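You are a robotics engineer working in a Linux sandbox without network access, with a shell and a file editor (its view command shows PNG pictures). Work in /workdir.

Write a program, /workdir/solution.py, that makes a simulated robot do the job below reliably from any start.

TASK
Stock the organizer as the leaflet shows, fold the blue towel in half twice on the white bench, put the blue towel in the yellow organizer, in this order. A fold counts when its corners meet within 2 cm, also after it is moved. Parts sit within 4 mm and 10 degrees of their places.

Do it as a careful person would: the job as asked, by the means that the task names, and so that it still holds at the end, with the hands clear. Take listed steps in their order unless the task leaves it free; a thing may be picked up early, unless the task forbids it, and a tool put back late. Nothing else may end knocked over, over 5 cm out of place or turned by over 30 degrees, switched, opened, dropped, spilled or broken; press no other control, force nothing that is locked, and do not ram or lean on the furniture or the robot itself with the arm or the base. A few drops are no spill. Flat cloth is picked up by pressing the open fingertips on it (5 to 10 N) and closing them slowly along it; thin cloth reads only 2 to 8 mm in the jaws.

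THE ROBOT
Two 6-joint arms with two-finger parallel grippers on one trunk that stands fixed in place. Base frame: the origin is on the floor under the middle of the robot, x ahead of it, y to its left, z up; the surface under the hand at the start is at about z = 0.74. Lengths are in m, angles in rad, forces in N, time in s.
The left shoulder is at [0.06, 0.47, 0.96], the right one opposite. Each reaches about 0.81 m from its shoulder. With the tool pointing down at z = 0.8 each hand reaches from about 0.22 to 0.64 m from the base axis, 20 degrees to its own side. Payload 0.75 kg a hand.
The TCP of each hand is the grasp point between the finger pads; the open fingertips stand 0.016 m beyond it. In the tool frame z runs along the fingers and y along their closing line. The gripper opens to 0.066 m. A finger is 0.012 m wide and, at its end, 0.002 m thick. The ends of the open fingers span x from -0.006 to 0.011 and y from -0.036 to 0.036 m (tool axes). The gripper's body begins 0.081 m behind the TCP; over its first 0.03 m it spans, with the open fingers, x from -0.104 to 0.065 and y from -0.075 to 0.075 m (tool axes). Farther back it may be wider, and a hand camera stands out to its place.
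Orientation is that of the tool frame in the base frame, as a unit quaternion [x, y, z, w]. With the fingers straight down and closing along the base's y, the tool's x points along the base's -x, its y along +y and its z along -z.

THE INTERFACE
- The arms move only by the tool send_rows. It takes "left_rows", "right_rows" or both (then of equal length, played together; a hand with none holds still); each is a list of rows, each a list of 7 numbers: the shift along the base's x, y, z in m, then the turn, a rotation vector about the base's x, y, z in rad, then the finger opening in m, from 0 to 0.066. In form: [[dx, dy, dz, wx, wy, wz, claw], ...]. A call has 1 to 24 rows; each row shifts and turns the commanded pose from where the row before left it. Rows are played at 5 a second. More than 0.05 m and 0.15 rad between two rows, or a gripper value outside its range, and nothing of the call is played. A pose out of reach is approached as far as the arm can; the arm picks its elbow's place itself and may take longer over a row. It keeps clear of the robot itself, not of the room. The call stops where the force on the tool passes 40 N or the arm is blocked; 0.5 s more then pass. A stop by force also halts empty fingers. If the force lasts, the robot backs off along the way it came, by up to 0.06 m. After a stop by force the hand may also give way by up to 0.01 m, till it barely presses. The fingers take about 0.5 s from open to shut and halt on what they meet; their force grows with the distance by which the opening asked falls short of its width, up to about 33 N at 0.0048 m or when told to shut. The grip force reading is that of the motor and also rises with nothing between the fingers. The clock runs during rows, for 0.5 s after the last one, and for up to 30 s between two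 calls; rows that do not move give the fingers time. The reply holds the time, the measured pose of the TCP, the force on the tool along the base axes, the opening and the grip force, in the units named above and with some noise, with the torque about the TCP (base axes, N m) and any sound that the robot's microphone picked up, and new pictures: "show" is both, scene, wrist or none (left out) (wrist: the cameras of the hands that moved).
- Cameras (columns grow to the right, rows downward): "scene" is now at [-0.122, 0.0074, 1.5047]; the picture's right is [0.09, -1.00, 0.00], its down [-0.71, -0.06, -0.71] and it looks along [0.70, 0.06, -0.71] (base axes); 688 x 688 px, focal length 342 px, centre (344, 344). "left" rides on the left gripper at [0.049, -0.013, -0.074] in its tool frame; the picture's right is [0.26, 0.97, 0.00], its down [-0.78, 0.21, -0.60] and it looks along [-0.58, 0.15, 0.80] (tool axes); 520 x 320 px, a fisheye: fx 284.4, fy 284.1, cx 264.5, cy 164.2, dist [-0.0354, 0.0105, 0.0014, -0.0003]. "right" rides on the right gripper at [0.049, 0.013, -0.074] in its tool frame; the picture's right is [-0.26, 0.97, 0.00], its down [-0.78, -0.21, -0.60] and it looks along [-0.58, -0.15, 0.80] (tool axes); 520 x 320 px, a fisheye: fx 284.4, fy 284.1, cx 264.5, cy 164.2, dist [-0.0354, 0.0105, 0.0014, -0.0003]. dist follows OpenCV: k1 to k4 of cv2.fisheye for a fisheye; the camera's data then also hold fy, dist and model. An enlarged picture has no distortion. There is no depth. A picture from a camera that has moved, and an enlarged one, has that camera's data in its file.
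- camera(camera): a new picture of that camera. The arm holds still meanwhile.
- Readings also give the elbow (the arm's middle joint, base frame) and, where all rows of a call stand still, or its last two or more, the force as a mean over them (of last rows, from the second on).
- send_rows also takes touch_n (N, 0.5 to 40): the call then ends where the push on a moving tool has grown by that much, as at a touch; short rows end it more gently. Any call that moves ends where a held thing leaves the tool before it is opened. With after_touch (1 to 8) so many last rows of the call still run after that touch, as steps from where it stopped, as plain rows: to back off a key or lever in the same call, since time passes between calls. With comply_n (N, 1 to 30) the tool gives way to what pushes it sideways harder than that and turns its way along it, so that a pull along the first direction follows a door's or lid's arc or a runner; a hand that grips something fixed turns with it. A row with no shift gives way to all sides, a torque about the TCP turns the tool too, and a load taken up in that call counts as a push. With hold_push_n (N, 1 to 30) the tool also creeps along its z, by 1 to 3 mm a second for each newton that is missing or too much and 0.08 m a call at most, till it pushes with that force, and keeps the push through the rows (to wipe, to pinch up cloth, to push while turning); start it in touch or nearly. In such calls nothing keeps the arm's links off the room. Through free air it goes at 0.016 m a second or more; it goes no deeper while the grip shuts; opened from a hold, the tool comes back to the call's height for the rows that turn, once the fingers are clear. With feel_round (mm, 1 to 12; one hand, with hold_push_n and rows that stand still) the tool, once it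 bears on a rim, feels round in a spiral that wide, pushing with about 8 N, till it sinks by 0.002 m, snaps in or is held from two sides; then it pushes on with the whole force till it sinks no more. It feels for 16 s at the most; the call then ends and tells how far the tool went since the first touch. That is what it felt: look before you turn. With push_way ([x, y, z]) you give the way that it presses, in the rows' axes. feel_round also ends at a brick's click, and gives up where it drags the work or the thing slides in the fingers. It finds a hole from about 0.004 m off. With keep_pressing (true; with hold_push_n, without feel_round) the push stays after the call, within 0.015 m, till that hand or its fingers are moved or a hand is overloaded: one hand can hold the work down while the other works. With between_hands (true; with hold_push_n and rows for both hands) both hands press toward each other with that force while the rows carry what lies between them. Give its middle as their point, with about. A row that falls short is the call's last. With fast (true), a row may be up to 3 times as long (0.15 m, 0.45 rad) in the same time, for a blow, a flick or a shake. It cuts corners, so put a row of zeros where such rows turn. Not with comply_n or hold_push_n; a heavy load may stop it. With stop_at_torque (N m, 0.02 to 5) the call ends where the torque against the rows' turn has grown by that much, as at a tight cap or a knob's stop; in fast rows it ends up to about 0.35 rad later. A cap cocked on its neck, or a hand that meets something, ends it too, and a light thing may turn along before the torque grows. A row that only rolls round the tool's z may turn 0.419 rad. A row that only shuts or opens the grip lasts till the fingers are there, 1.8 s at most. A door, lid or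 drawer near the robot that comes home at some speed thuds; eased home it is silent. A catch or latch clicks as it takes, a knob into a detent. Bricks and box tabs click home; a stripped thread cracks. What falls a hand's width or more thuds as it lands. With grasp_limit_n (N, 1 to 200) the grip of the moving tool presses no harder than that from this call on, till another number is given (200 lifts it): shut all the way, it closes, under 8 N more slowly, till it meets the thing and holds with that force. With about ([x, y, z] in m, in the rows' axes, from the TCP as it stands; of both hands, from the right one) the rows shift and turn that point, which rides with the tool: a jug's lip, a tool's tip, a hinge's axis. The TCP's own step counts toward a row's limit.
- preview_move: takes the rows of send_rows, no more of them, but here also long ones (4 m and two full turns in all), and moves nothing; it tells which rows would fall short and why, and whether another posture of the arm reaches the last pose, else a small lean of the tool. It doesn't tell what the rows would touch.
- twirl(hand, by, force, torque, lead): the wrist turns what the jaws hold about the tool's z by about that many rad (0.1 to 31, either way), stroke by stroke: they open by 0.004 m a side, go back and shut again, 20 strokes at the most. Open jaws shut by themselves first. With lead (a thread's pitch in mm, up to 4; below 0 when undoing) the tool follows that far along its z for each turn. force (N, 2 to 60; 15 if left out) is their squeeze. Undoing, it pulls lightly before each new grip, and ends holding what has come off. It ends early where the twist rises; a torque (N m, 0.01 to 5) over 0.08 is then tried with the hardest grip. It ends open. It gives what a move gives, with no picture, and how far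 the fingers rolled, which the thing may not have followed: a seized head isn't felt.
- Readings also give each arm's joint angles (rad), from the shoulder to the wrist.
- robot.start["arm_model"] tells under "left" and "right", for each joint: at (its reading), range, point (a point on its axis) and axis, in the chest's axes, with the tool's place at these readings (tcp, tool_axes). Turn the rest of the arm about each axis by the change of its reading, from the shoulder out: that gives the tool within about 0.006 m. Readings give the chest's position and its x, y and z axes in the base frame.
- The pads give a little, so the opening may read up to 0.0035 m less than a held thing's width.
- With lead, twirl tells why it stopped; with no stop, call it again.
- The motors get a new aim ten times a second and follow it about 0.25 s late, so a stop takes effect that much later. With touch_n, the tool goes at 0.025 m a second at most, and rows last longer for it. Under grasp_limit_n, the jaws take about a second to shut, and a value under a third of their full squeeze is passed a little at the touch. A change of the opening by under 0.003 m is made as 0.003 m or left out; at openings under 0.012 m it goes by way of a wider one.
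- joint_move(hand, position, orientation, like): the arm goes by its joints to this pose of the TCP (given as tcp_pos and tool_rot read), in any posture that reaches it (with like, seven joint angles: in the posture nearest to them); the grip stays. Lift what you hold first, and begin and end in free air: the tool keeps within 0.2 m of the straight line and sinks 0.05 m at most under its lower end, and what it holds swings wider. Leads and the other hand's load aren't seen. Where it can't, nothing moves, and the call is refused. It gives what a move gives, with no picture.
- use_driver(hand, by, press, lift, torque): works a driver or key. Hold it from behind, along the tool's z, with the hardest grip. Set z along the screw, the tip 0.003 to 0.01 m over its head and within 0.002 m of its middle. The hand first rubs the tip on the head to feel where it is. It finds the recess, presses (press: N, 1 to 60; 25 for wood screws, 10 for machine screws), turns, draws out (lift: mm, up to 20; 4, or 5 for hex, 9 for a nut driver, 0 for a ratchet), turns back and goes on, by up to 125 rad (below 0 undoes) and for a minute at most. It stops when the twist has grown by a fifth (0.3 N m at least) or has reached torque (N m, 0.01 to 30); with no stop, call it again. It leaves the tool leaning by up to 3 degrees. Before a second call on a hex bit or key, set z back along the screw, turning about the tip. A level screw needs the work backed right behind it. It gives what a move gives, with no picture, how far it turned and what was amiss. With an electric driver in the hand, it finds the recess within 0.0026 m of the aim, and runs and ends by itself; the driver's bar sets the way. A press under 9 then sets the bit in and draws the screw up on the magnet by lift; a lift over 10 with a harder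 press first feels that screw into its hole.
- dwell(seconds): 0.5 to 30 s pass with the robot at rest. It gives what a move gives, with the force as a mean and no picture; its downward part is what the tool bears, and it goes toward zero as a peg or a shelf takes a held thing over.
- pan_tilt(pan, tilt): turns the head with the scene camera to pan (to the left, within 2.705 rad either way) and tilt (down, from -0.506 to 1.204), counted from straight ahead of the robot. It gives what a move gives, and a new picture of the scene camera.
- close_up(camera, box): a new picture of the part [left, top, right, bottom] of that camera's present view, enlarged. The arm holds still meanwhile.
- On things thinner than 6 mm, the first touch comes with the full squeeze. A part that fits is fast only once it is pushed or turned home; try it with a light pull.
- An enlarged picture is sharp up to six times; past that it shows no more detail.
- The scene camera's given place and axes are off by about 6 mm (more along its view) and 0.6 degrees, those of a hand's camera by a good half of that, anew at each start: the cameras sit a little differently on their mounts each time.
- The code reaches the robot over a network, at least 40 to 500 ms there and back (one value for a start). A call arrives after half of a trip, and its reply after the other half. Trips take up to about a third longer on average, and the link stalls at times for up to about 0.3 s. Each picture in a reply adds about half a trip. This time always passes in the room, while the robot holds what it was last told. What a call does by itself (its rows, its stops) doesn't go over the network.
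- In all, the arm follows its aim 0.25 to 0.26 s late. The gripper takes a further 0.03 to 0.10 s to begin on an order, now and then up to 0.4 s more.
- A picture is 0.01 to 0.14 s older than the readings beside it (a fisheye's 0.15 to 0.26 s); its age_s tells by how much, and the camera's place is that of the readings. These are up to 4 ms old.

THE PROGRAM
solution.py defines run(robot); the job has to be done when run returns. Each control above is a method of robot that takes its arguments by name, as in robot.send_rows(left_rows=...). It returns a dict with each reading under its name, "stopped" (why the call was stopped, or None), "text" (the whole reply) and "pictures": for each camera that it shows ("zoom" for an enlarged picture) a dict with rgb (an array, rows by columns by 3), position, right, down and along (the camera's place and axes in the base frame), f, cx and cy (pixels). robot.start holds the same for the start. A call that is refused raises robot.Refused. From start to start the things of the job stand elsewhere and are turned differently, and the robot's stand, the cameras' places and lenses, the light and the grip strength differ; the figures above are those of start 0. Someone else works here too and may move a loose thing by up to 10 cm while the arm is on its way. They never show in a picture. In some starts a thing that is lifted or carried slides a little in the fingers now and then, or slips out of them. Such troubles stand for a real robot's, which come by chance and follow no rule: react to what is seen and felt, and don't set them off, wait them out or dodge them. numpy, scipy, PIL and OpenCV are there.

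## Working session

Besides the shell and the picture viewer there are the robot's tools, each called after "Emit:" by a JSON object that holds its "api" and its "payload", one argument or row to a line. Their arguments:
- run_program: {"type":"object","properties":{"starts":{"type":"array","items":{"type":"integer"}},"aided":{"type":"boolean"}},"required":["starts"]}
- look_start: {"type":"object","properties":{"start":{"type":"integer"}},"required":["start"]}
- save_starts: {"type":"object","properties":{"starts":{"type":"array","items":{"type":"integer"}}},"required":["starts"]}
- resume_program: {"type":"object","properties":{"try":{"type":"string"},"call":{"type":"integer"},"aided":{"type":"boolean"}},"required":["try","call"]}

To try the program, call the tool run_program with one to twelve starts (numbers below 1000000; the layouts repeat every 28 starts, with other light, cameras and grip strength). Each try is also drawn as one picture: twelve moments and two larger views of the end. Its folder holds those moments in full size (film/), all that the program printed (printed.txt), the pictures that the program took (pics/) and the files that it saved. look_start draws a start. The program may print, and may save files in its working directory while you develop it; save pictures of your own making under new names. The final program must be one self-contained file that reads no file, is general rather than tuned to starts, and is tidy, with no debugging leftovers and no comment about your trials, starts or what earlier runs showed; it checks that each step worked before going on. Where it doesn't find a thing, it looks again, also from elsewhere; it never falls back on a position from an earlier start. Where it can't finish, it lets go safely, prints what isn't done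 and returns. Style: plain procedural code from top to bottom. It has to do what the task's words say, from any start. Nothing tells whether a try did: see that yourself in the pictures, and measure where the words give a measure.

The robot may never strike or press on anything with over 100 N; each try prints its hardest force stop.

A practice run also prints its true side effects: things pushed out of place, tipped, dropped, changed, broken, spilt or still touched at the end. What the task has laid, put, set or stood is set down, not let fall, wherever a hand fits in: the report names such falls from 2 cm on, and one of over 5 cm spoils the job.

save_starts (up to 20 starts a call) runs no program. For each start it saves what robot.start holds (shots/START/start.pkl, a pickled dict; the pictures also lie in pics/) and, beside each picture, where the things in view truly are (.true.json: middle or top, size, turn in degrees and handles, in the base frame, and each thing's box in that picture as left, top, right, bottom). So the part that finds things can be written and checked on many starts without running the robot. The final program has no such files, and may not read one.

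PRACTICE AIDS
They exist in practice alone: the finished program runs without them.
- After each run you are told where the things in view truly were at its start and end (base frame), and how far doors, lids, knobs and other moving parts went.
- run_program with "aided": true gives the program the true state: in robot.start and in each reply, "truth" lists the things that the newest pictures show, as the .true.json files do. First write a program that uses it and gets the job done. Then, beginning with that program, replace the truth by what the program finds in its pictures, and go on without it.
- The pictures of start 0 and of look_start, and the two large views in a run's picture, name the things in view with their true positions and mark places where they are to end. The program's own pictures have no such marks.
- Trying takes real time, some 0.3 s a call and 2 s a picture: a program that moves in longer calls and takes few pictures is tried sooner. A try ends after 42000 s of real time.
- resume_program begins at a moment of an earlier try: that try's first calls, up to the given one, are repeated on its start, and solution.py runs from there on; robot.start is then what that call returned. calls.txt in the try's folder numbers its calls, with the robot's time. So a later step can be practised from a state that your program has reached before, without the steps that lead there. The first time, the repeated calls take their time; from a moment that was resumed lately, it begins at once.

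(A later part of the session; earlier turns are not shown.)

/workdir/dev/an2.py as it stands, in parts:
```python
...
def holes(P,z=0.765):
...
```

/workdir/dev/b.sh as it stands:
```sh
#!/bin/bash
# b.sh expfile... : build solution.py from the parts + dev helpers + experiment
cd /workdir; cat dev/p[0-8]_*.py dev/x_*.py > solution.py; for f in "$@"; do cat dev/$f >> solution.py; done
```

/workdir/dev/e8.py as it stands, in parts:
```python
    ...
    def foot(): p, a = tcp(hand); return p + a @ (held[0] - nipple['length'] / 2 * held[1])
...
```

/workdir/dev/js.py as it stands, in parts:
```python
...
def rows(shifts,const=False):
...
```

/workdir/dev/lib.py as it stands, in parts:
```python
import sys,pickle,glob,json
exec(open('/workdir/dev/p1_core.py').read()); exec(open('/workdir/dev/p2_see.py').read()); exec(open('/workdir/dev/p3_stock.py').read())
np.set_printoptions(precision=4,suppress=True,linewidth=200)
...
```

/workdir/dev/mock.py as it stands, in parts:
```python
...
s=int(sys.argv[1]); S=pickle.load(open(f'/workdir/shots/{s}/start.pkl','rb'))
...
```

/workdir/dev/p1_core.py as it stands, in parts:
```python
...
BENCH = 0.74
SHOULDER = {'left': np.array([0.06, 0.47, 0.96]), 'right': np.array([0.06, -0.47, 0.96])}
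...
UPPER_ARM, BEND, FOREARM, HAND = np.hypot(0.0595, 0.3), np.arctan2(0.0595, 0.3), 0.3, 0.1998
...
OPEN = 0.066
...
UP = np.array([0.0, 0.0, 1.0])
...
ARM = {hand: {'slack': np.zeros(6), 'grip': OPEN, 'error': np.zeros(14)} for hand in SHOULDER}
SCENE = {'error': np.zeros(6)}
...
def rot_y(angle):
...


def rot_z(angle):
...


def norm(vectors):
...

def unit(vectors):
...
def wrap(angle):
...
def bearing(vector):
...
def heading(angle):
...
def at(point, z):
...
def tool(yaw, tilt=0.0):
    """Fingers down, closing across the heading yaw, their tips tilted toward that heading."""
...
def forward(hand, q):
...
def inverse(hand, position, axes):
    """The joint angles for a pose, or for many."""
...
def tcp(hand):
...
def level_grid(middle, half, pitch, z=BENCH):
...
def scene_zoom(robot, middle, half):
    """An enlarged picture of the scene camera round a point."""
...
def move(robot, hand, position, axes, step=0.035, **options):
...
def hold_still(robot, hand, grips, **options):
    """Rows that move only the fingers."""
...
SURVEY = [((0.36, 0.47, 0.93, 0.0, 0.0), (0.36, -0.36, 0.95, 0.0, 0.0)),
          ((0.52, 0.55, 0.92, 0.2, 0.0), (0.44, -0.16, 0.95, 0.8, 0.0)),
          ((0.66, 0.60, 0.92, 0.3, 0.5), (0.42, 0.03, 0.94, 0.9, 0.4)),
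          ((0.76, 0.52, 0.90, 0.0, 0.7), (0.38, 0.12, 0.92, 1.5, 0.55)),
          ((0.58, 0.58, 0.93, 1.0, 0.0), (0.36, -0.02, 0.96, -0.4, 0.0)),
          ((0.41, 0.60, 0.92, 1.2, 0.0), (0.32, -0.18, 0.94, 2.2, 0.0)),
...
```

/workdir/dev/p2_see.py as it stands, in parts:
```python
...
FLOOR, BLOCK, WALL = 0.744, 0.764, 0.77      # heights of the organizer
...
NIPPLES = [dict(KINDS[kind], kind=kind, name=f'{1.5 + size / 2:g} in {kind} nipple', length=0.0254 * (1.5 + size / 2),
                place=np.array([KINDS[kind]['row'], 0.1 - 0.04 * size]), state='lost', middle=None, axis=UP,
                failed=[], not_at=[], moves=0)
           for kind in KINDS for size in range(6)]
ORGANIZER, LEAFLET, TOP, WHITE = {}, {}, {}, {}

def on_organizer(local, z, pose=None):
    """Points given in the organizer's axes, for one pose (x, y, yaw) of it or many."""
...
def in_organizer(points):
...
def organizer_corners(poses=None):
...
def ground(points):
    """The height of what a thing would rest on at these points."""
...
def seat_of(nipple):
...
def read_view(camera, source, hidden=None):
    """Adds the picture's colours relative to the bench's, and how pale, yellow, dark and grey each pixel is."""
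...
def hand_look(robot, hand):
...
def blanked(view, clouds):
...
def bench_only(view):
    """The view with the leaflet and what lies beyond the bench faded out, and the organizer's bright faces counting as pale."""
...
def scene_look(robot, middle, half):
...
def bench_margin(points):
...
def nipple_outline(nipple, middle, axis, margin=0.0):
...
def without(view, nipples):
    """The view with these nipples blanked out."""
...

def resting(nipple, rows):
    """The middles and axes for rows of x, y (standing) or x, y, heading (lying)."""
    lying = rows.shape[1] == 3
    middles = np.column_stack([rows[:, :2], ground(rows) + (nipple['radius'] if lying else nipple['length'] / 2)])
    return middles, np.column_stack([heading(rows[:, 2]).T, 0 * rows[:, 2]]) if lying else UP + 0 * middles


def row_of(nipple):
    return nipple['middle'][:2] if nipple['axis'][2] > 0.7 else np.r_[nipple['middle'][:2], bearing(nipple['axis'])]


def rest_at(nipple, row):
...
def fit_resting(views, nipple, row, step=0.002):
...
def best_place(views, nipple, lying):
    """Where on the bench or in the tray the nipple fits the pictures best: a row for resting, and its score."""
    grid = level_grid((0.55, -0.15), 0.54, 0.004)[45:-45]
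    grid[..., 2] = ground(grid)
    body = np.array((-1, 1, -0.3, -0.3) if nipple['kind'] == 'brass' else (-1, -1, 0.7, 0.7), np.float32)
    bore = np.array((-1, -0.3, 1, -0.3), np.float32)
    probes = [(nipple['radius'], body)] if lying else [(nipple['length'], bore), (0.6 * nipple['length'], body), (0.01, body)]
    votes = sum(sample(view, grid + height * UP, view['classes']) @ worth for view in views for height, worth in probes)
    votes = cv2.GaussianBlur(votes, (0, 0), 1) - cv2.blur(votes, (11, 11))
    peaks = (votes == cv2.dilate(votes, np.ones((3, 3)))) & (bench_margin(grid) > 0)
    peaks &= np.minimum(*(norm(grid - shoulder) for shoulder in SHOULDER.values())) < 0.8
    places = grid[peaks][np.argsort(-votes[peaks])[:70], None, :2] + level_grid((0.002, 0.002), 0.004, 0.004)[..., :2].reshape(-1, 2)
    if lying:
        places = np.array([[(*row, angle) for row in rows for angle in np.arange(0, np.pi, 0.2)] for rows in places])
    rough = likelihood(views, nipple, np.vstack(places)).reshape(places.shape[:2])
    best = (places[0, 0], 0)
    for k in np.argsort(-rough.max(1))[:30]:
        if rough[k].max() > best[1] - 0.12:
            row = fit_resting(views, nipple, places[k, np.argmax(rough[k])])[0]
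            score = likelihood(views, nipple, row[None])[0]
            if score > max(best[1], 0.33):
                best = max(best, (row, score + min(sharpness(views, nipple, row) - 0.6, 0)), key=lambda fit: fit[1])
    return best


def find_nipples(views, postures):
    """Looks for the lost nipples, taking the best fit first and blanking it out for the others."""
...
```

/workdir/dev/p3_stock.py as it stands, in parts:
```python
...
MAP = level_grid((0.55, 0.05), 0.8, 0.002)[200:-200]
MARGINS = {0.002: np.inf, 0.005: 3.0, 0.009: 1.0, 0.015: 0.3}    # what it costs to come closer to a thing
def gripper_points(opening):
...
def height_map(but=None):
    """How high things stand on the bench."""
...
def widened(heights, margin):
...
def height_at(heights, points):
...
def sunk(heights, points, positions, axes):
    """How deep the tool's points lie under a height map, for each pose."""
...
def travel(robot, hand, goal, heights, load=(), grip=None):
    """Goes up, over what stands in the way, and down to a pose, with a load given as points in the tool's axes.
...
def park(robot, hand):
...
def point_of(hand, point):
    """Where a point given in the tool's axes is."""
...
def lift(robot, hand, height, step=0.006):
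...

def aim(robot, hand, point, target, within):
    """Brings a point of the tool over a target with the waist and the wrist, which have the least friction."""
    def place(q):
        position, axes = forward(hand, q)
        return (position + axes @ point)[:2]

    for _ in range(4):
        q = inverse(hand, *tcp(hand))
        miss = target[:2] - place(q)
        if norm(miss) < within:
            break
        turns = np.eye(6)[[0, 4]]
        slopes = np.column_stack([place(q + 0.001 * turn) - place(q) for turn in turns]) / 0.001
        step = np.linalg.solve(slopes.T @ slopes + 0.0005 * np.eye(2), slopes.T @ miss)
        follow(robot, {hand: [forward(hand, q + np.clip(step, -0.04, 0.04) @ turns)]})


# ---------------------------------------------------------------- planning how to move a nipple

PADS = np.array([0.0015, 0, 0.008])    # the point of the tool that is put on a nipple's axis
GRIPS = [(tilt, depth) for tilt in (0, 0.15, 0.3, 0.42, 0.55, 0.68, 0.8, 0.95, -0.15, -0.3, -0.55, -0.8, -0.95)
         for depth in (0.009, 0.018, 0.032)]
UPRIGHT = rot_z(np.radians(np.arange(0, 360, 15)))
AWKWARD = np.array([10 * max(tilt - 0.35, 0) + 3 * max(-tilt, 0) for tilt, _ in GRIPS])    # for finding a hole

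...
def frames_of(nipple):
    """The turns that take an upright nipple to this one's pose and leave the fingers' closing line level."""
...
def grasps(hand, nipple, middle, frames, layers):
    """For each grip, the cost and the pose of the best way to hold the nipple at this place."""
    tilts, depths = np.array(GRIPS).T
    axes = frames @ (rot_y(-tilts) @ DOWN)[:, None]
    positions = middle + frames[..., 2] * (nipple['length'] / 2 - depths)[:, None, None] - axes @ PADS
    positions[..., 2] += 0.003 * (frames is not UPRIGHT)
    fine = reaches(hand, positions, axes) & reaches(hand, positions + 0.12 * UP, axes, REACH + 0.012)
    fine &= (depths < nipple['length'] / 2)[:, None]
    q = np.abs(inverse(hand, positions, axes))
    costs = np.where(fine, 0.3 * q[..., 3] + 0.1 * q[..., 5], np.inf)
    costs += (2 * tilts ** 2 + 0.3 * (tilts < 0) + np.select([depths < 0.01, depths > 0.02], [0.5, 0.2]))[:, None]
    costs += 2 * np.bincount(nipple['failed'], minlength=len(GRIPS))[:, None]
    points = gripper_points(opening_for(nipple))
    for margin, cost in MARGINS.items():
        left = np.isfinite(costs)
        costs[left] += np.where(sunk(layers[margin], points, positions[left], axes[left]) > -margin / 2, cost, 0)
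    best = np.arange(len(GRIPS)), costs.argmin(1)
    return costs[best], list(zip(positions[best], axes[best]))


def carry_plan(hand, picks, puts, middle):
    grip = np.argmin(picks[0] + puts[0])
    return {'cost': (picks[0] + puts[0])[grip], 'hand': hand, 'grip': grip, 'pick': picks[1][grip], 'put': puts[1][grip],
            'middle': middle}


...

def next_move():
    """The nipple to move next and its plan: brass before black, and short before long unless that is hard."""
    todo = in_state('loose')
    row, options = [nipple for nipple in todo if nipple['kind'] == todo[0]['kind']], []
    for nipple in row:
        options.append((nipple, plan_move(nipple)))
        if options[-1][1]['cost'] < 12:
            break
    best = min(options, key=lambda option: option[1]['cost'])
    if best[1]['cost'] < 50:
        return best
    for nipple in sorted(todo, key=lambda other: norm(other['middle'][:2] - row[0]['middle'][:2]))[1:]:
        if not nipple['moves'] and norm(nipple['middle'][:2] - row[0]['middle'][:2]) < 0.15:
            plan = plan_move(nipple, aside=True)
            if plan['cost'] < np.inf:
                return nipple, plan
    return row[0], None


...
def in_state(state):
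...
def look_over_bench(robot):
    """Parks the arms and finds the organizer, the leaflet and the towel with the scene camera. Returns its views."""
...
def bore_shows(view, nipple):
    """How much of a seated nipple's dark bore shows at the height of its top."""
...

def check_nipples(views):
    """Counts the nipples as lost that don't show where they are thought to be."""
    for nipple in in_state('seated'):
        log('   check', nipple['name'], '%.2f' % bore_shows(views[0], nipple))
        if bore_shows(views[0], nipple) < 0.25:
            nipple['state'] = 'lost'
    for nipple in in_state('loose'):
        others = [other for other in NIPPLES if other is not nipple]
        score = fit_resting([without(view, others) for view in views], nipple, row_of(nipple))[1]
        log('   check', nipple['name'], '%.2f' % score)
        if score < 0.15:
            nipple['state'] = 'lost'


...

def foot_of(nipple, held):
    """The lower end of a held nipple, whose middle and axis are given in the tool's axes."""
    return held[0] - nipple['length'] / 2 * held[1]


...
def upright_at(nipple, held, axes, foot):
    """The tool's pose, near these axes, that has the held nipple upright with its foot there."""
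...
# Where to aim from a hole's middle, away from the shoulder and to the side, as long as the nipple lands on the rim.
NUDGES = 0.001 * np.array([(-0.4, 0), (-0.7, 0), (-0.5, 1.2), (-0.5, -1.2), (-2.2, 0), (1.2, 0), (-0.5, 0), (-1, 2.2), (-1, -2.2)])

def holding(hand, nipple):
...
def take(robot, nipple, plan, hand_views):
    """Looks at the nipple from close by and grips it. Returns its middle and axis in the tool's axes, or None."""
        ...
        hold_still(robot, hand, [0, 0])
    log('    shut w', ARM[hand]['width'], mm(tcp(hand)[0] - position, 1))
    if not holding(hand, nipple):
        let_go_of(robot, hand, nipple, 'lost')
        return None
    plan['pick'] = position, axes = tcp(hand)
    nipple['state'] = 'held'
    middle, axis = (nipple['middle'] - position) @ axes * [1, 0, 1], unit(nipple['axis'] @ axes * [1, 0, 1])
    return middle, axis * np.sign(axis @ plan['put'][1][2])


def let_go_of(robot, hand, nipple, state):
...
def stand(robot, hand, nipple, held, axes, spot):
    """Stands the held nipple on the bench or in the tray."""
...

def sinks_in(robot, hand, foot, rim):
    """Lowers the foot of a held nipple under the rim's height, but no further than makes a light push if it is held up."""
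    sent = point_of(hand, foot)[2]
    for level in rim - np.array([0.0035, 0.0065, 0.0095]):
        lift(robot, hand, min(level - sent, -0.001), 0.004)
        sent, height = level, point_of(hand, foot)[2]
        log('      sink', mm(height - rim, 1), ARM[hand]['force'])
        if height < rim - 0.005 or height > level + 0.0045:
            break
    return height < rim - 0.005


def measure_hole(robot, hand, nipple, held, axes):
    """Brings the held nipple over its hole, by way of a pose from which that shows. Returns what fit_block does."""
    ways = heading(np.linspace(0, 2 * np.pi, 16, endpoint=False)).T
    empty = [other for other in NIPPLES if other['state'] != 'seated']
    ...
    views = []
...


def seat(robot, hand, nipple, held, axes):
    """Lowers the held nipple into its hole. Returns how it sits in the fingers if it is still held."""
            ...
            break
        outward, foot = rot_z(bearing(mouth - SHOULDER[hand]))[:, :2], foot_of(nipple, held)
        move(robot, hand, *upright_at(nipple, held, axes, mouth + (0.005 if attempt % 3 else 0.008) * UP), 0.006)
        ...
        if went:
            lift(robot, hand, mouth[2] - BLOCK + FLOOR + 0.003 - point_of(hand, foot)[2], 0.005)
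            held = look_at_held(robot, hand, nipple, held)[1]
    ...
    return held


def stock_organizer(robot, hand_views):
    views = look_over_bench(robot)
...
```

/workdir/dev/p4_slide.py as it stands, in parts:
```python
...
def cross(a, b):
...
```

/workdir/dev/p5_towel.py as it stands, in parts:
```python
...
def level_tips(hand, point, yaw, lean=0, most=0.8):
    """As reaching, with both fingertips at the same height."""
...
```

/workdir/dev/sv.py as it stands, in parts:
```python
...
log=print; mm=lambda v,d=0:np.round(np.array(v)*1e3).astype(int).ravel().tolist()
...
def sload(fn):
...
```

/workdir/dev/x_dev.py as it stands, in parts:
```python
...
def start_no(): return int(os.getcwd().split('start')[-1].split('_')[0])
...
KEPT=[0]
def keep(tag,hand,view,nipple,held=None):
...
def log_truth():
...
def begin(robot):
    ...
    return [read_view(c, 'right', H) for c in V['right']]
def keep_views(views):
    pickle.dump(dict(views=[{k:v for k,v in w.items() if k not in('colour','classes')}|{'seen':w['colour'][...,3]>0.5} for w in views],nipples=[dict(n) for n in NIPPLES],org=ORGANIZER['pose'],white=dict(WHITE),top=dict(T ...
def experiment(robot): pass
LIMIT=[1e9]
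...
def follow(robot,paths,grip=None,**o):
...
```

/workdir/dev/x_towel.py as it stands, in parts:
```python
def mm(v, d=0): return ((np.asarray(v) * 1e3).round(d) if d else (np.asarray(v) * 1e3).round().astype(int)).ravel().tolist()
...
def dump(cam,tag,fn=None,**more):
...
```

```bash
cd /workdir; python3 - <<'EOF'
p2=open('dev/p2_see.py').read(); p3=open('dev/p3_stock.py').read()
def rep(s,a,b):
    assert s.count(a)==1,(s.count(a),a); return s.replace(a,b)
def between(s,a,b,new):
    i=s.index(a); j=s.index(b,i) if b else len(s); return s[:i]+new+s[j:]
p2=rep(p2,"ORGANIZER, LEAFLET, TOP, WHITE = {}, {}, {}, {}","HOLES = np.array([nipple['place'] for nipple in NIPPLES])\nORGANIZER, LEAFLET, TOP, WHITE = {}, {}, {}, {}")
p2=between(p2,'def resting(nipple, rows):','def row_of','''def resting(nipple, rows):
    """The middles and axes for rows of x, y (standing, also in a hole) or x, y, heading (lying)."""
    if rows.shape[1] == 3:
        return np.column_stack([rows[:, :2], ground(rows) + nipple['radius']]), np.column_stack([heading(rows[:, 2]).T, 0 * rows[:, 2]])
    feet = np.where(norm(in_organizer(rows)[:, None] - HOLES).min(1) < 0.007, FLOOR, ground(rows))
    return np.column_stack([rows, feet + nipple['length'] / 2]), np.tile(UP, (len(rows), 1))


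''')
p2=rep(p2,"    places = grid[peaks][np.argsort(-votes[peaks])[:70], None, :2] + level_grid(","    places = np.vstack([grid[peaks][np.argsort(-votes[peaks])[:70]], on_organizer(HOLES, 0)])\n    places = places[:, None, :2] + level_grid(")
p3=between(p3,'def aim(robot','# ---------------------------------------------------------------- planning how','''def lower(robot, hand, point, depth):
    """Lowers a point of the tool by the shoulder alone, so that it keeps to one arc however long that joint sticks."""
    q = inverse(hand, *tcp(hand))
    q[1] += depth / norm((point_of(hand, point) - SHOULDER[hand])[:2])
    follow(robot, {hand: [forward(hand, q)]})


def aim(robot, hand, point, target, within, way=UP):
    """Brings a point of the tool on the line that rises this way from a target, with the waist and the wrist,
    which have the least friction."""
    def place(q):
        position, axes = forward(hand, q)
        offset = position + axes @ point - target
        return (offset - offset[2] * way)[:2]

    for _ in range(4):
        q = inverse(hand, *tcp(hand))
        if norm(place(q)) < within:
            break
        turns = np.eye(6)[[0, 4]]
        slopes = np.column_stack([place(q + 0.001 * turn) - place(q) for turn in turns]) / 0.001
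        step = np.linalg.solve(slopes.T @ slopes + 0.0005 * np.eye(2), -slopes.T @ place(q))
        follow(robot, {hand: [forward(hand, q + np.clip(step, -0.04, 0.04) @ turns)]})


''')
p3=rep(p3,"0.8, 0.95, -0.15, -0.3, -0.55, -0.8, -0.95)","0.8, 0.95, -0.15, -0.3, -0.55, -0.8, -0.95, 1.25, 1.55)")
p3=rep(p3,"AWKWARD = ","ENDWISE = np.array([abs(tilt) < 1 for tilt, _ in GRIPS])    # the grips with which a nipple can be stood up\nAWKWARD = ")
p3=rep(p3,"fine &= (depths < nipple['length'] / 2)[:, None]","fine &= ((depths < nipple['length'] / 2) & (ENDWISE | (frames is not UPRIGHT)))[:, None]")
p3=between(p3,'def carry_plan','def next_move','''def carry_plan(hand, picks, puts, then):
    """The best grip for taking a nipple and putting it down, to be seated or left standing or lying."""
    grip = np.argmin(picks[0] + puts[0])
    return {'cost': (picks[0] + puts[0])[grip], 'hand': hand, 'grip': grip, 'pick': picks[1][grip], 'put': puts[1][grip], 'then': then}


def free_spots(heights, room):
    spots = MAP[40:240:16, 120:540:16].reshape(-1, 3).copy()
    spots[:, 2] = ground(spots)
    return spots[(height_at(widened(heights, room), spots) < np.minimum(spots[:, 2], FLOOR) + 0.001) & (bench_margin(spots) > room - 0.005)]


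def plan_move(nipple, aside=False):
    """The best way to the nipple's hole: straight there, or first to a free spot where it can be gripped anew."""
    heights, lying = height_map(nipple), nipple['axis'][2] < 0.7
    layers = {margin: widened(heights, margin) for margin in MARGINS}
    picks = {hand: grasps(hand, nipple, nipple['middle'], frames_of(nipple), layers) for hand in ARM}
    seats = {hand: grasps(hand, nipple, seat_of(nipple) + 0.004 * UP, UPRIGHT, layers) for hand in ARM}
    seats = {hand: (costs + AWKWARD, poses) for hand, (costs, poses) in seats.items()}
    best = min((carry_plan(hand, picks[hand], seats[hand], 'seated') for hand in ARM), key=lambda plan: plan['cost'])
    if aside or lying:
        best['cost'] = np.inf
    hands = [hand for hand in ARM if picks[hand][0].min() < np.inf]
    for spot in free_spots(heights, 0.04) if hands and best['cost'] > 3.5 else ():
        if norm((spot - nipple['middle'])[:2]) > 0.08 * aside:
            there = {hand: grasps(hand, nipple, spot + nipple['length'] / 2 * UP, UPRIGHT, layers) for hand in ARM}
            plan = min((carry_plan(hand, picks[hand], there[hand], 'standing') for hand in hands), key=lambda plan: plan['cost'])
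            onward = min(99, *((there[hand][0] + seats[hand][0]).min() for hand in ARM))
            plan.update(spot=spot, cost=plan['cost'] + 2 + onward + 0.5 * norm(spot - nipple['middle']))
            best = min(best, plan, key=lambda plan: plan['cost'])
    for spot in free_spots(heights, 0.065) if lying and best['cost'] > 50 else ():
        for hand in hands:
            frames = frames_of({'axis': at(unit((spot - SHOULDER[hand])[:2]), 0)})
            there = grasps(hand, nipple, spot + nipple['radius'] * UP, frames, layers)
            plan = carry_plan(hand, picks[hand], there, 'lying')
            plan['cost'] += 12 + there[0][ENDWISE].min()
            best = min(best, plan, key=lambda plan: plan['cost'])
    return best


''')
p3=between(p3,'def check_nipples','def foot_of','''def check_nipples(robot, views):
    """Counts the nipples as lost that don't show where they are thought to be. Returns a view of the organizer."""
    block = read_view(scene_zoom(robot, on_organizer([-0.09, 0], BLOCK + 0.03), 0.18), 'scene')
    keep_views([block], 'b')
    for nipple in in_state('seated'):
        log('   check', nipple['name'], '%.2f' % bore_shows(block, nipple))
        if bore_shows(block, nipple) < 0.25:
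            nipple['state'] = 'lost'
    for nipple in in_state('loose'):
        others = [other for other in NIPPLES if other is not nipple]
        score = fit_resting([without(bench_only(view), others) for view in views], nipple, row_of(nipple))[1]
        log('   check', nipple['name'], '%.2f' % score)
        if score < 0.15:
            nipple['state'] = 'lost'
    return block


def search_nipples(robot, hand_views):
    """Looks for the lost nipples, on the bare bench first, from the head and then from the hands."""
    views = look_over_bench(robot)
    views = [bench_only(view) for view in views + [check_nipples(robot, views)] + hand_views]
    known = [np.vstack([at(corner, z) for corner in organizer_corners() for z in (BENCH, WALL + 0.004)])]
    if TOP['towel'].any():
        known.append(np.vstack([MAP[TOP['towel']] + [0, y, z] for y, z in ((0.012, 0), (-0.012, 0), (0, 0.03))]))
    for hand, poses in ((None, []), ('right', [pair[1] for pair in SURVEY[::2]]), ('left', [pair[0] for pair in SURVEY[6:]])):
        if in_state('lost'):
            for pose in poses:
                travel(robot, hand, (np.add(pose[:3], [-0.02, 0, 0.02]), tool(*pose[3:])), height_map(), grip=OPEN)
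                views.append(bench_only(hand_look(robot, hand)))
            if hand:
                park(robot, hand)
            keep_views(views)
            find_nipples([blanked(view, known) for view in views], ['standing', 'lying'])
            find_nipples(views, ['standing', 'lying'])
    for nipple in in_state('loose'):
        if norm(nipple['middle'] - seat_of(nipple)) < 0.007 and nipple['axis'][2] > 0.7:
            nipple.update(state='seated', middle=seat_of(nipple))


''')
p3=rep(p3,"NUDGES = 0.001 * np.array([(-0.4, 0), (-0.7, 0), (-0.5, 1.2), (-0.5, -1.2), (-2.2, 0), (1.2, 0), (-0.5, 0), (-1, 2.2), (-1, -2.2)])",
"NUDGES = 0.001 * np.array([(0, 0), (0, 0), (-1.3, 0), (0, 1.3), (0, -1.3), (1.3, 0), (0, 0), (-1.5, 1.5), (-1.5, -1.5), (1.5, 1.5), (1.5, -1.5), (-2.6, 0)])")
p3=rep(p3,"axis * np.sign(axis @ plan['put'][1][2])","axis * np.copysign(1, axis @ plan['put'][1][2])")
p3=between(p3,'def sinks_in','def measure_hole','''def lay(robot, hand, nipple, held, pose):
    """Lays the held nipple down, with the tool in this pose."""
    travel(robot, hand, (pose[0] + 0.02 * UP, pose[1]), height_map(), nipple_outline(nipple, *held))
    move(robot, hand, *pose, 0.006)
    rest_at(nipple, np.r_[point_of(hand, held[0])[:2], bearing(tcp(hand)[1] @ held[1])])
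    let_go_of(robot, hand, nipple, 'loose' if holding(hand, nipple) else 'lost')


def sinks_in(robot, hand, foot, target):
    """Lowers the foot of a held nipple through a target in a hole's mouth, but no further than makes a light push on the rim.
    Tells whether it went in."""
    def height():
        return point_of(hand, foot)[2] - target[2]

    for _ in range(3):
        if height() > 0.0055:
            lower(robot, hand, foot, height() - 0.004)
    arm = target - SHOULDER[hand]
    aim(robot, hand, foot, target, 0.0004, UP - at(arm, 0) * arm[2] / (arm[:2] @ arm[:2]))
    out = rot_z(bearing(arm))  #dev
    log('      aimed', mm((point_of(hand, foot) - target) @ out, 1), ARM[hand]['force'])
    lag, sent, give = 0, 0, np.interp(norm(tcp(hand)[0] - HAND * tcp(hand)[1][:, 2] - SHOULDER[hand]), [0.45, 0.58], [0.0055, 0.009])
    start = height()
    while lag < give and height() > -0.0055:
        before, step = height(), 0.0035 + 0.5 * max(height(), 0)
        lower(robot, hand, foot, step)
        sent += step
        lag += (step - before + height()) * (1 if abs(height()) < 0.003 else 0.5)
        log('      sink', mm((point_of(hand, foot) - target) @ out, 1), mm(lag, 1), ARM[hand]['force'])
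    if height() > -0.0055:
        lower(robot, hand, foot, start - height() - sent - 0.004)
        return False
    return True


''')
p3=between(p3,"        outward, foot = rot_z(bearing(mouth","            lift(robot, hand, mouth[2] - BLOCK",'''        foot = foot_of(nipple, held)
        move(robot, hand, *upright_at(nipple, held, axes, mouth + 0.009 * UP), 0.006)
        if sinks_in(robot, hand, foot, mouth + rot_z(bearing(mouth - SHOULDER[hand]))[:, :2] @ nudge):
            log('       True', attempt)
''')
p3=between(p3,'def stock_organizer',None,'''def move_nipple(robot, nipple, plan, hand_views):
    hand, origin = plan['hand'], nipple['middle']
    log('MOVE', nipple['name'], hand, 'cost %.1f' % plan['cost'], GRIPS[plan['grip']], plan['then'], plan.get('spot', ''))
    park(robot, 'left' if hand == 'right' else 'right')
    hand_views.clear()
    held = take(robot, nipple, plan, hand_views)
    if held is None:
        return
    if plan['then'] == 'lying':
        lay(robot, hand, nipple, held, plan['put'])
    elif plan['then'] == 'standing':
        stand(robot, hand, nipple, held, plan['put'][1], plan['spot'])
    else:
        held = seat(robot, hand, nipple, held, plan['put'][1])
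        if held is not None:
            log('BACK')
            nipple['failed'].append(plan['grip'])
            stand(robot, hand, nipple, held, plan['pick'][1], origin)
            look_over_bench(robot)


def stock_organizer(robot, hand_views):
    """Puts the nipples into their holes. Those that aren't found or can't be gripped are tried again after the others."""
    views = look_over_bench(robot)
    find_nipples(views + hand_views, ['standing'])
    log('FOUND', ORGANIZER, LEAFLET); log_truth(); experiment(robot)
    for _ in range(4):
        missing = 0
        for _ in range(50):
            if len(in_state('lost')) > missing:
                log('SEARCH'); search_nipples(robot, hand_views); log_truth()
                missing = len(in_state('lost'))
            if not in_state('loose'):
                break
            nipple, plan = next_move()
            nipple['moves'] += 1
            if plan is None or nipple['moves'] > 10:
                log('NOPLAN', nipple['name'])
                nipple['not_at'].append(nipple['middle'][:2])
                nipple['state'] = 'lost'
            else:
                move_nipple(robot, nipple, plan, hand_views)
        check_nipples(robot, look_over_bench(robot))
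        if len(in_state('seated')) == len(NIPPLES):
            return
        for nipple in NIPPLES:
            nipple.update(not_at=[], moves=0)
''')
open('dev/p2_see.py','w').write(p2); open('dev/p3_stock.py','w').write(p3)
x=open('dev/x_dev.py').read()
x=rep(x,"def keep_views(views):","def keep_views(views,tag='s'):"); x=rep(x,"open('s%03d.pkl'%KEPT[0],'wb'))","open(tag+'%03d.pkl'%KEPT[0],'wb'))")
open('dev/x_dev.py','w').write(x)
EOF
cat > dev/v35.py <<'EOF'
exec(open('/workdir/dev/sv.py').read())
import time
rng=np.random.default_rng(0)
for fn in ('024_start3/s015.pkl','024_start9/s054.pkl'):
    K=sload(fn); n=[n for n in NIPPLES if n['state']=='lost'][0]; print(fn,ORGANIZER,LEAFLET)
    T=[t for m,t in zip(NIPPLES,K['T']) if m is n][0][0]
    find_nipples([bench_only(v) for v in K['V']],['standing','lying']); t0=time.time(); p=plan_move(n); print(n['name'],mm(n['middle']),p['cost'],p['then'],GRIPS[p['grip']],time.time()-t0)
    H=widened(height_map(n),n['radius']); res=[]
    while len(res)<30:
        row=np.r_[rng.uniform([0.3,-0.55],[0.66,0.05]),rng.uniform(0,3.14)]; rest_at(n,row)
        P=n['middle']+np.linspace(-.5,.5,9)[:,None]*n['length']*n['axis']
        if (height_at(H,P)>ground(row)+0.001).any() or bench_margin(P).min()<0: continue
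        p=plan_move(n); res.append(p['cost']<50)
        print('  ',mm(row[:2]),'%4d'%np.degrees(wrap(2*(row[2]-bearing(n['middle']-SHOULDER['right'])))/2),mm(norm((n['middle']-SHOULDER['right'])[:2])),'%.1f'%p['cost'],p['then'],GRIPS[p['grip']])
    print(np.mean(res))
    for m in NIPPLES: m.update(state='seated',middle=seat_of(m),axis=UP)
    out=[]
    for m in NIPPLES:
        m['state']='loose'; L={g:widened(height_map(m),g) for g in MARGINS}
        out.append(round(min((grasps(h,m,seat_of(m)+0.004*UP,UPRIGHT,L)[0]+AWKWARD).min() for h in ARM),1)); m['state']='seated'
    print('last in',out)
EOF
python3 dev/v35.py
```

```text
024_start3/s015.pkl {'pose': array([ 0.4578,  0.0239, -0.121 ])} {'pose': array([ 0.7004, -0.1397, -0.1571])}
3.5 in brass nipple [565, -349, 751] inf seated (0, 0.009) 0.3404853343963623
   [306, -62]  -74 [476] 5.7 standing (0.68, 0.018)
   [363, -32]   42 [533] 5.9 standing (0.68, 0.018)
   [408, -296]  -21 [389] 24.8 lying (1.55, 0.018)
   [345, -148]   67 [430] 8.3 standing (-0.95, 0.032)
   [522, -320]  -18 [485] 25.2 lying (1.55, 0.032)
   [653, -139]   87 [679] inf seated (0, 0.009)
   [560, -235]   30 [552] 24.8 lying (1.55, 0.018)
   [475, -16]  -59 [615] 7.5 standing (-0.8, 0.032)
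   [429, -207]   22 [453] 7.9 standing (0.95, 0.032)
   [330, -50]   84 [499] 5.7 standing (0.68, 0.018)
   [386, -24]  -43 [552] 5.7 standing (0.68, 0.018)
   [421, -460]   79 [361] 6.6 standing (0.8, 0.018)
   [587, -412]    3 [530] 26.2 lying (1.55, 0.032)
   [446, -431]   10 [388] inf seated (0, 0.009)
   [372, 15]    8 [577] 5.7 standing (0.68, 0.018)
   [338, -173]  -60 [407] 6.4 standing (0.8, 0.018)
   [459, 23]   38 [634] 6.5 standing (0.8, 0.018)
   [453, -178]  -37 [490] 7.1 standing (0.8, 0.032)
   [479, -232]  -68 [482] 6.6 standing (0.8, 0.018)
   [494, -284]  -35 [472] 8.3 standing (-0.95, 0.018)
   [310, -118]  -51 [431] 6.6 standing (0.8, 0.018)
   [573, -242]  -36 [561] 6.7 standing (0.8, 0.018)
   [324, -45]  -46 [500] 5.7 standing (0.68, 0.018)
   [424, -292]  -32 [405] 24.8 lying (1.55, 0.018)
   [502, -395]   33 [449] 8.9 standing (0.95, 0.009)
   [620, -414]   16 [562] 23.8 lying (1.25, 0.018)
   [404, -198]   61 [438] 7.5 standing (0.95, 0.018)
   [591, -214]   26 [590] 25.5 lying (1.55, 0.032)
   [645, -328]   85 [602] inf seated (0, 0.009)
   [514, -41]  -17 [624] 7.7 standing (0.95, 0.018)
0.9
last in [np.float64(0.8), np.float64(0.4), np.float64(0.4), np.float64(0.3), np.float64(0.3), np.float64(0.3), np.float64(0.9), np.float64(0.4), np.float64(0.4), np.float64(0.4), np.float64(0.3), np.float64(0.3)]
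024_start9/s054.pkl {'pose': array([0.5725, 0.0036, 1.2526])} {'pose': array([ 0.79 , -0.124,  0.   ])}
4 in black nipple [672, -265, 753] 14.372026212646167 standing (0.95, 0.018) 5.816695213317871
   [596, -301]  -48 [562] 13.0 standing (0.8, 0.018)
   [535, -386]  -63 [482] 12.8 standing (0.8, 0.018)
   [640, -474]  -24 [580] 14.5 standing (-0.8, 0.032)
   [411, -388]  -37 [361] 12.7 standing (0.8, 0.018)
   [658, -360]   22 [608] 13.1 standing (0.8, 0.018)
   [610, -402]   18 [554] 14.6 standing (0.95, 0.018)
   [508, -434]   89 [450] 12.9 standing (0.8, 0.018)
   [488, -497]    0 [429] 14.5 standing (0.95, 0.032)
   [508, -189]  -38 [529] 13.0 standing (0.8, 0.018)
   [614, -267]  -35 [591] 13.0 standing (0.8, 0.018)
   [576, -1]  -19 [697] inf seated (0, 0.009)
   [528, -252]    4 [516] 23.2 lying (1.55, 0.018)
   [543, -359]  -65 [495] 12.9 standing (0.8, 0.018)
   [466, -246]  -66 [464] 12.7 standing (0.8, 0.018)
   [591, -257]  -24 [572] 14.4 standing (0.95, 0.018)
   [601, -321]   43 [561] 13.0 standing (0.8, 0.018)
   [430, -300]   72 [408] 12.9 standing (0.8, 0.018)
   [604, -296]  -21 [571] 14.5 standing (0.95, 0.018)
   [651, -248]  -65 [631] inf seated (0, 0.009)
   [629, -264]  -44 [605] 14.0 standing (0.8, 0.018)
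   [553, -374]  -52 [502] 13.0 standing (0.8, 0.018)
   [453, -198]  -12 [477] 20.8 lying (1.25, 0.018)
   [556, -209]  -59 [561] 22.1 lying (1.25, 0.032)
   [426, -447]   66 [367] 12.8 standing (0.8, 0.018)
   [571, -286]   86 [543] 12.8 standing (0.8, 0.018)
   [369, -32]   46 [536] 14.4 standing (0.95, 0.018)
   [551, -353]   18 [504] 20.8 lying (1.25, 0.018)
   [543, -332]   43 [502] 13.0 standing (0.8, 0.018)
   [640, -430]   88 [581] 20.7 lying (1.25, 0.018)
   [624, -345]   30 [578] 13.1 standing (0.8, 0.018)
0.9333333333333333
last in [np.float64(0.9), np.float64(0.4), np.float64(0.4), np.float64(0.4), np.float64(0.6), np.float64(1.9), np.float64(1.0), np.float64(0.7), np.float64(1.1), np.float64(2.5), np.float64(4.1), np.float64(6.1)]
```

```bash
cd /workdir; python3 - <<'EOF'
p3=open('dev/p3_stock.py').read()
def rep(s,a,b):
    assert s.count(a)==1,(s.count(a),a); return s.replace(a,b)
p3=rep(p3,'def sinks_in(','''def rake(robot, nipple):
    """Rolls a nipple that lies out of the hands' reach toward the robot with the fingertips. Tells whether there was room."""
    TOP['heights'] = widened(height_map(nipple), 0.006)
    middle, opening = at(nipple['middle'], ground(nipple['middle']) + 0.006), min(nipple['length'] - 0.016, 0.05)
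    for hand in ARM if nipple['axis'][2] < 0.7 else ():
        way = np.cross(UP, nipple['axis'])
        way *= np.copysign(1, way @ (middle - SHOULDER[hand]))
        pose, stroke = level_tips(hand, middle + 0.045 * way, bearing(way), 0.3, 0.95), np.outer(np.arange(0, 0.085, 0.008), -way)
        swept = nipple_outline(nipple, nipple['middle'], nipple['axis']) + 0.75 * stroke[:, None]
        if (pose is not None and sunk(TOP['heights'], gripper_points(opening), pose[0] + stroke, pose[1]).max() < 0
                and height_at(TOP['heights'], swept).max() < middle[2]):
            log('RAKE', hand)
            if travel(robot, hand, pose, height_map(), grip=opening):
                follow(robot, {hand: [(position, pose[1]) for position in pose[0] + stroke]})
            lift(robot, hand, 0.04, 0.02)
            return True
    return False


def sinks_in(''')
p3=rep(p3,'''            if plan is None or nipple['moves'] > 10:
                log('NOPLAN', nipple['name'])
                nipple['not_at'].append(nipple['middle'][:2])
                nipple['state'] = 'lost'
            else:
                move_nipple(robot, nipple, plan, hand_views)
''','''            if plan is not None and nipple['moves'] <= 10:
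                move_nipple(robot, nipple, plan, hand_views)
                continue
            log('NOPLAN', nipple['name'])
            if nipple['moves'] > 10 or not rake(robot, nipple):
                nipple['not_at'].append(nipple['middle'][:2])
            nipple['state'] = 'lost'
''')
open('dev/p3_stock.py','w').write(p3)
EOF
cat > dev/v36.py <<'EOF'
exec(open('/workdir/dev/sv.py').read())
K=sload('024_start3/s015.pkl'); n=[n for n in NIPPLES if n['state']=='lost'][0]
find_nipples([bench_only(v) for v in K['V']],['standing','lying'])
for m in NIPPLES: m['moves']=0; print(m['name'],m['state'],mm(m['middle']))
for _ in range(8):
    m,p=next_move(); print(m['name'],p and (p['cost'],p['then'],GRIPS[p['grip']],p.get('spot'))); m['moves']+=1
    if p is None or p['then']=='lying': break
    if p['then']=='seated': m.update(state='seated',middle=seat_of(m),axis=UP)
    else: rest_at(m,p['spot'][:2])
K=sload('024_start9/s054.pkl'); n=[n for n in NIPPLES if n['state']=='lost'][0]
travel=lambda *a,**k:False; lift=lambda *a:0
for row in ((.651,-.248,1.57+.36+.4),(.645,-.328,1.8),(.7,-.45,1.5),(.72,-.45,1.5),(.66,-.4,1.0)):
    rest_at(n,np.array(row)); print(row,plan_move(n)['cost'],rake(None,n))
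EOF
python3 dev/v36.py; cat dev/mock.py | head -70
```

```text
1.5 in brass nipple seated [341, 139, 763]
2 in brass nipple seated [336, 99, 769]
2.5 in brass nipple seated [331, 59, 776]
3 in brass nipple seated [326, 20, 782]
3.5 in brass nipple loose [565, -349, 751]
4 in brass nipple loose [329, -284, 791]
1.5 in black nipple loose [287, -425, 759]
2 in black nipple loose [627, -468, 765]
2.5 in black nipple loose [502, -491, 772]
3 in black nipple loose [584, -291, 778]
3.5 in black nipple loose [485, -376, 784]
4 in black nipple loose [713, -417, 791]
4 in brass nipple (np.float64(0.01159797831870954), 'seated', (0, 0.018), None)
3 in black nipple (np.float64(2.268419192233559), 'standing', (0, 0.018), array([ 0.55, -0.19,  0.74]))
3.5 in brass nipple (np.float64(25.192517321781647), 'lying', (1.55, 0.032), None)
RAKE right
(0.651, -0.248, 2.33) inf True
RAKE right
(0.645, -0.328, 1.8) inf True
RAKE right
(0.7, -0.45, 1.5) inf True
RAKE right
(0.72, -0.45, 1.5) inf True
RAKE right
(0.66, -0.4, 1.0) 13.01841519086492 True
# mock.py start : dry-runs solution.py with a kinematic robot and stored pictures (catches python errors / row limits)
import sys,os,pickle,json,runpy,copy,glob,numpy as np,cv2
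from scipy.spatial.transform import Rotation as Rot
s=int(sys.argv[1]); S=pickle.load(open(f'/workdir/shots/{s}/start.pkl','rb'))
S['truth']=json.load(open(f'/workdir/shots/{s}/pics/000_scene.true.json'))['things']+[{'name':'yellow organizer','top':[0.5,0,0.744],'yaw':-90}]
class Refused(Exception): pass
class Robot:
    Refused=Refused
    def __init__(s):
        s.start=S; s.t=0; s.n=0; s.pics=0
        s.P={h:[np.array(S[h+'_tcp_pos']),Rot.from_quat(S[h+'_tool_rot']),0.066] for h in('left','right')}
    def reply(s,show=()):
        s.n+=1
        if s.n>3000: raise SystemExit('too many calls')
        r={k:v for k,v in S.items() if k!='pictures'}; r.update(time=s.t,stopped=None,text='',pictures={})
        for h,(p,R,g) in s.P.items(): r.update({h+'_tcp_pos':list(p),h+'_tool_rot':list(R.as_quat()),h+'_grip_width':max(g,float(os.environ.get('W',0.002)))})
        for c in show:
            P=dict(S['pictures'][c]); s.pics+=1
            if c!='scene':
                M=s.P[c][1]*Rot.from_quat(S[c+'_tool_rot']).inv()
                P['position']=s.P[c][0]+M.apply(np.array(P['position'])-S[c+'_tcp_pos'])
                for k in('right','down','along'): P[k]=M.apply(np.array(P[k]))
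            r['pictures'][c]=P
        return r
    def send_rows(s,left_rows=None,right_rows=None,show=None,fast=False,**kw):
        bad=set(kw)-{'touch_n','hold_push_n','feel_round','grasp_limit_n','comply_n','push_way','after_touch','about','keep_pressing'}; assert not bad,bad
        json.dumps([left_rows,right_rows,kw]); hs=[]
        for h,rows in(('left',left_rows),('right',right_rows)):
            if rows is None: continue
            assert 1<=len(rows)<=24; hs.append(h); k=3 if fast else 1
            for r in rows:
                assert np.linalg.norm(r[:3])<=0.05*k and np.linalg.norm(r[3:6])<=0.15*k and 0<=r[6]<=0.066,r
                s.P[h]=[s.P[h][0]+r[:3],Rot.from_rotvec(r[3:6])*s.P[h][1],r[6]]
            n=len(rows)
        s.t+=0.2*n+0.8
        return s.reply({None:[],'none':[],'wrist':hs,'scene':['scene'],'both':hs+['scene']}[show])
    def pan_tilt(s,pan,tilt): return s.reply(['scene'])
    def camera(s,camera): return s.reply([camera])
    def preview_move(s,**k): return {"text":"ok"}
    def dwell(s,seconds): s.t+=seconds; return s.reply()
    def close_up(s,camera,box):
        P=s.reply([camera])['pictures'][camera]; l,t,r,b=box; assert r>l>=0 and b>t>=0,box
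        N=688 if camera=='scene' else 520; k=N/max(r-l,b-t)
        P['rgb']=cv2.resize(P['rgb'][t:b,l:r],None,fx=k,fy=k,interpolation=cv2.INTER_CUBIC); P.update(f=P['f']*k,cx=(P['cx']-l)*k,cy=(P['cy']-t)*k); P.pop('dist',None); P.pop('fy',None)
        return {'pictures':{'zoom':P},'stopped':None,'text':'','truth':S['truth']}
d=f'/tmp/mock/999_start{s}'; os.system(f'rm -rf {d}; mkdir -p {d}'); os.chdir(d)
R=Robot(); runpy.run_path('/workdir/solution.py')['run'](R); print('mock ok: calls',R.n,'sim s',round(R.t),'pics',R.pics)
```

```bash
cd /workdir
cat > dev/e60.py <<'EOF'

_seat = seat; DROPPED = []; DROPS = {}; SPAN = 130
def seat(robot, hand, nipple, held, axes):
    k = [n is nipple for n in NIPPLES].index(True); where = DROPS.get(start_no(), {}).get(k)
    if where and k not in DROPPED:
        DROPPED.append(k); p, A = tcp(hand); foot = point_of(hand, foot_of(nipple, held))
        if where != 'here': foot = on_organizer(where[:2], 0); foot[2] = ground(foot); A = axes
        A2 = A @ rot_y(0.55 if where == 'here' else where[2])
        travel(robot, hand, (foot + 0.016 * UP - A2 @ foot_of(nipple, held), A2), height_map(), nipple_outline(nipple, *held)); log('DROP')
        hold_still(robot, hand, [OPEN] * 4); return let_go_of(robot, hand, nipple, 'lost')
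    return _seat(robot, hand, nipple, held, axes)
def run(robot):
    views = begin(robot); LIMIT[0] = TRUTH['time'] + SPAN
    try: stock_organizer(robot, views)
    except GiveUp as e: log('GIVEUP', e)
    log_truth(); keep('final', 'right', scene_look(robot, (0.5, -0.1), 0.35), NIPPLES[0])
    pickle.dump((ARM, SCENE, NIPPLES, ORGANIZER, LEAFLET, TOP, WHITE), open('state.pkl', 'wb'))
EOF
dev/b.sh e60.py; W=0.02 python3 dev/mock.py 0; tail -5 /tmp/mock/999_start0/log.txt
```

```text
mock ok: calls 84 sim s 142 pics 52
136     look pose [-29, -33, 30] 0.99 seen 0.81
142   look -0.10 [25.4, 5.5, 675.0]
142 SEARCH
142 GIVEUP time limit
142 TRUTH lo:364/0 lo:88/0 lo:7/0 lo:6/0 lo:8/0 lo:5/0 lo:5/0 lo:4/0 lo:6/0 lo:5/0 lo:4/0 lo:6/0
```

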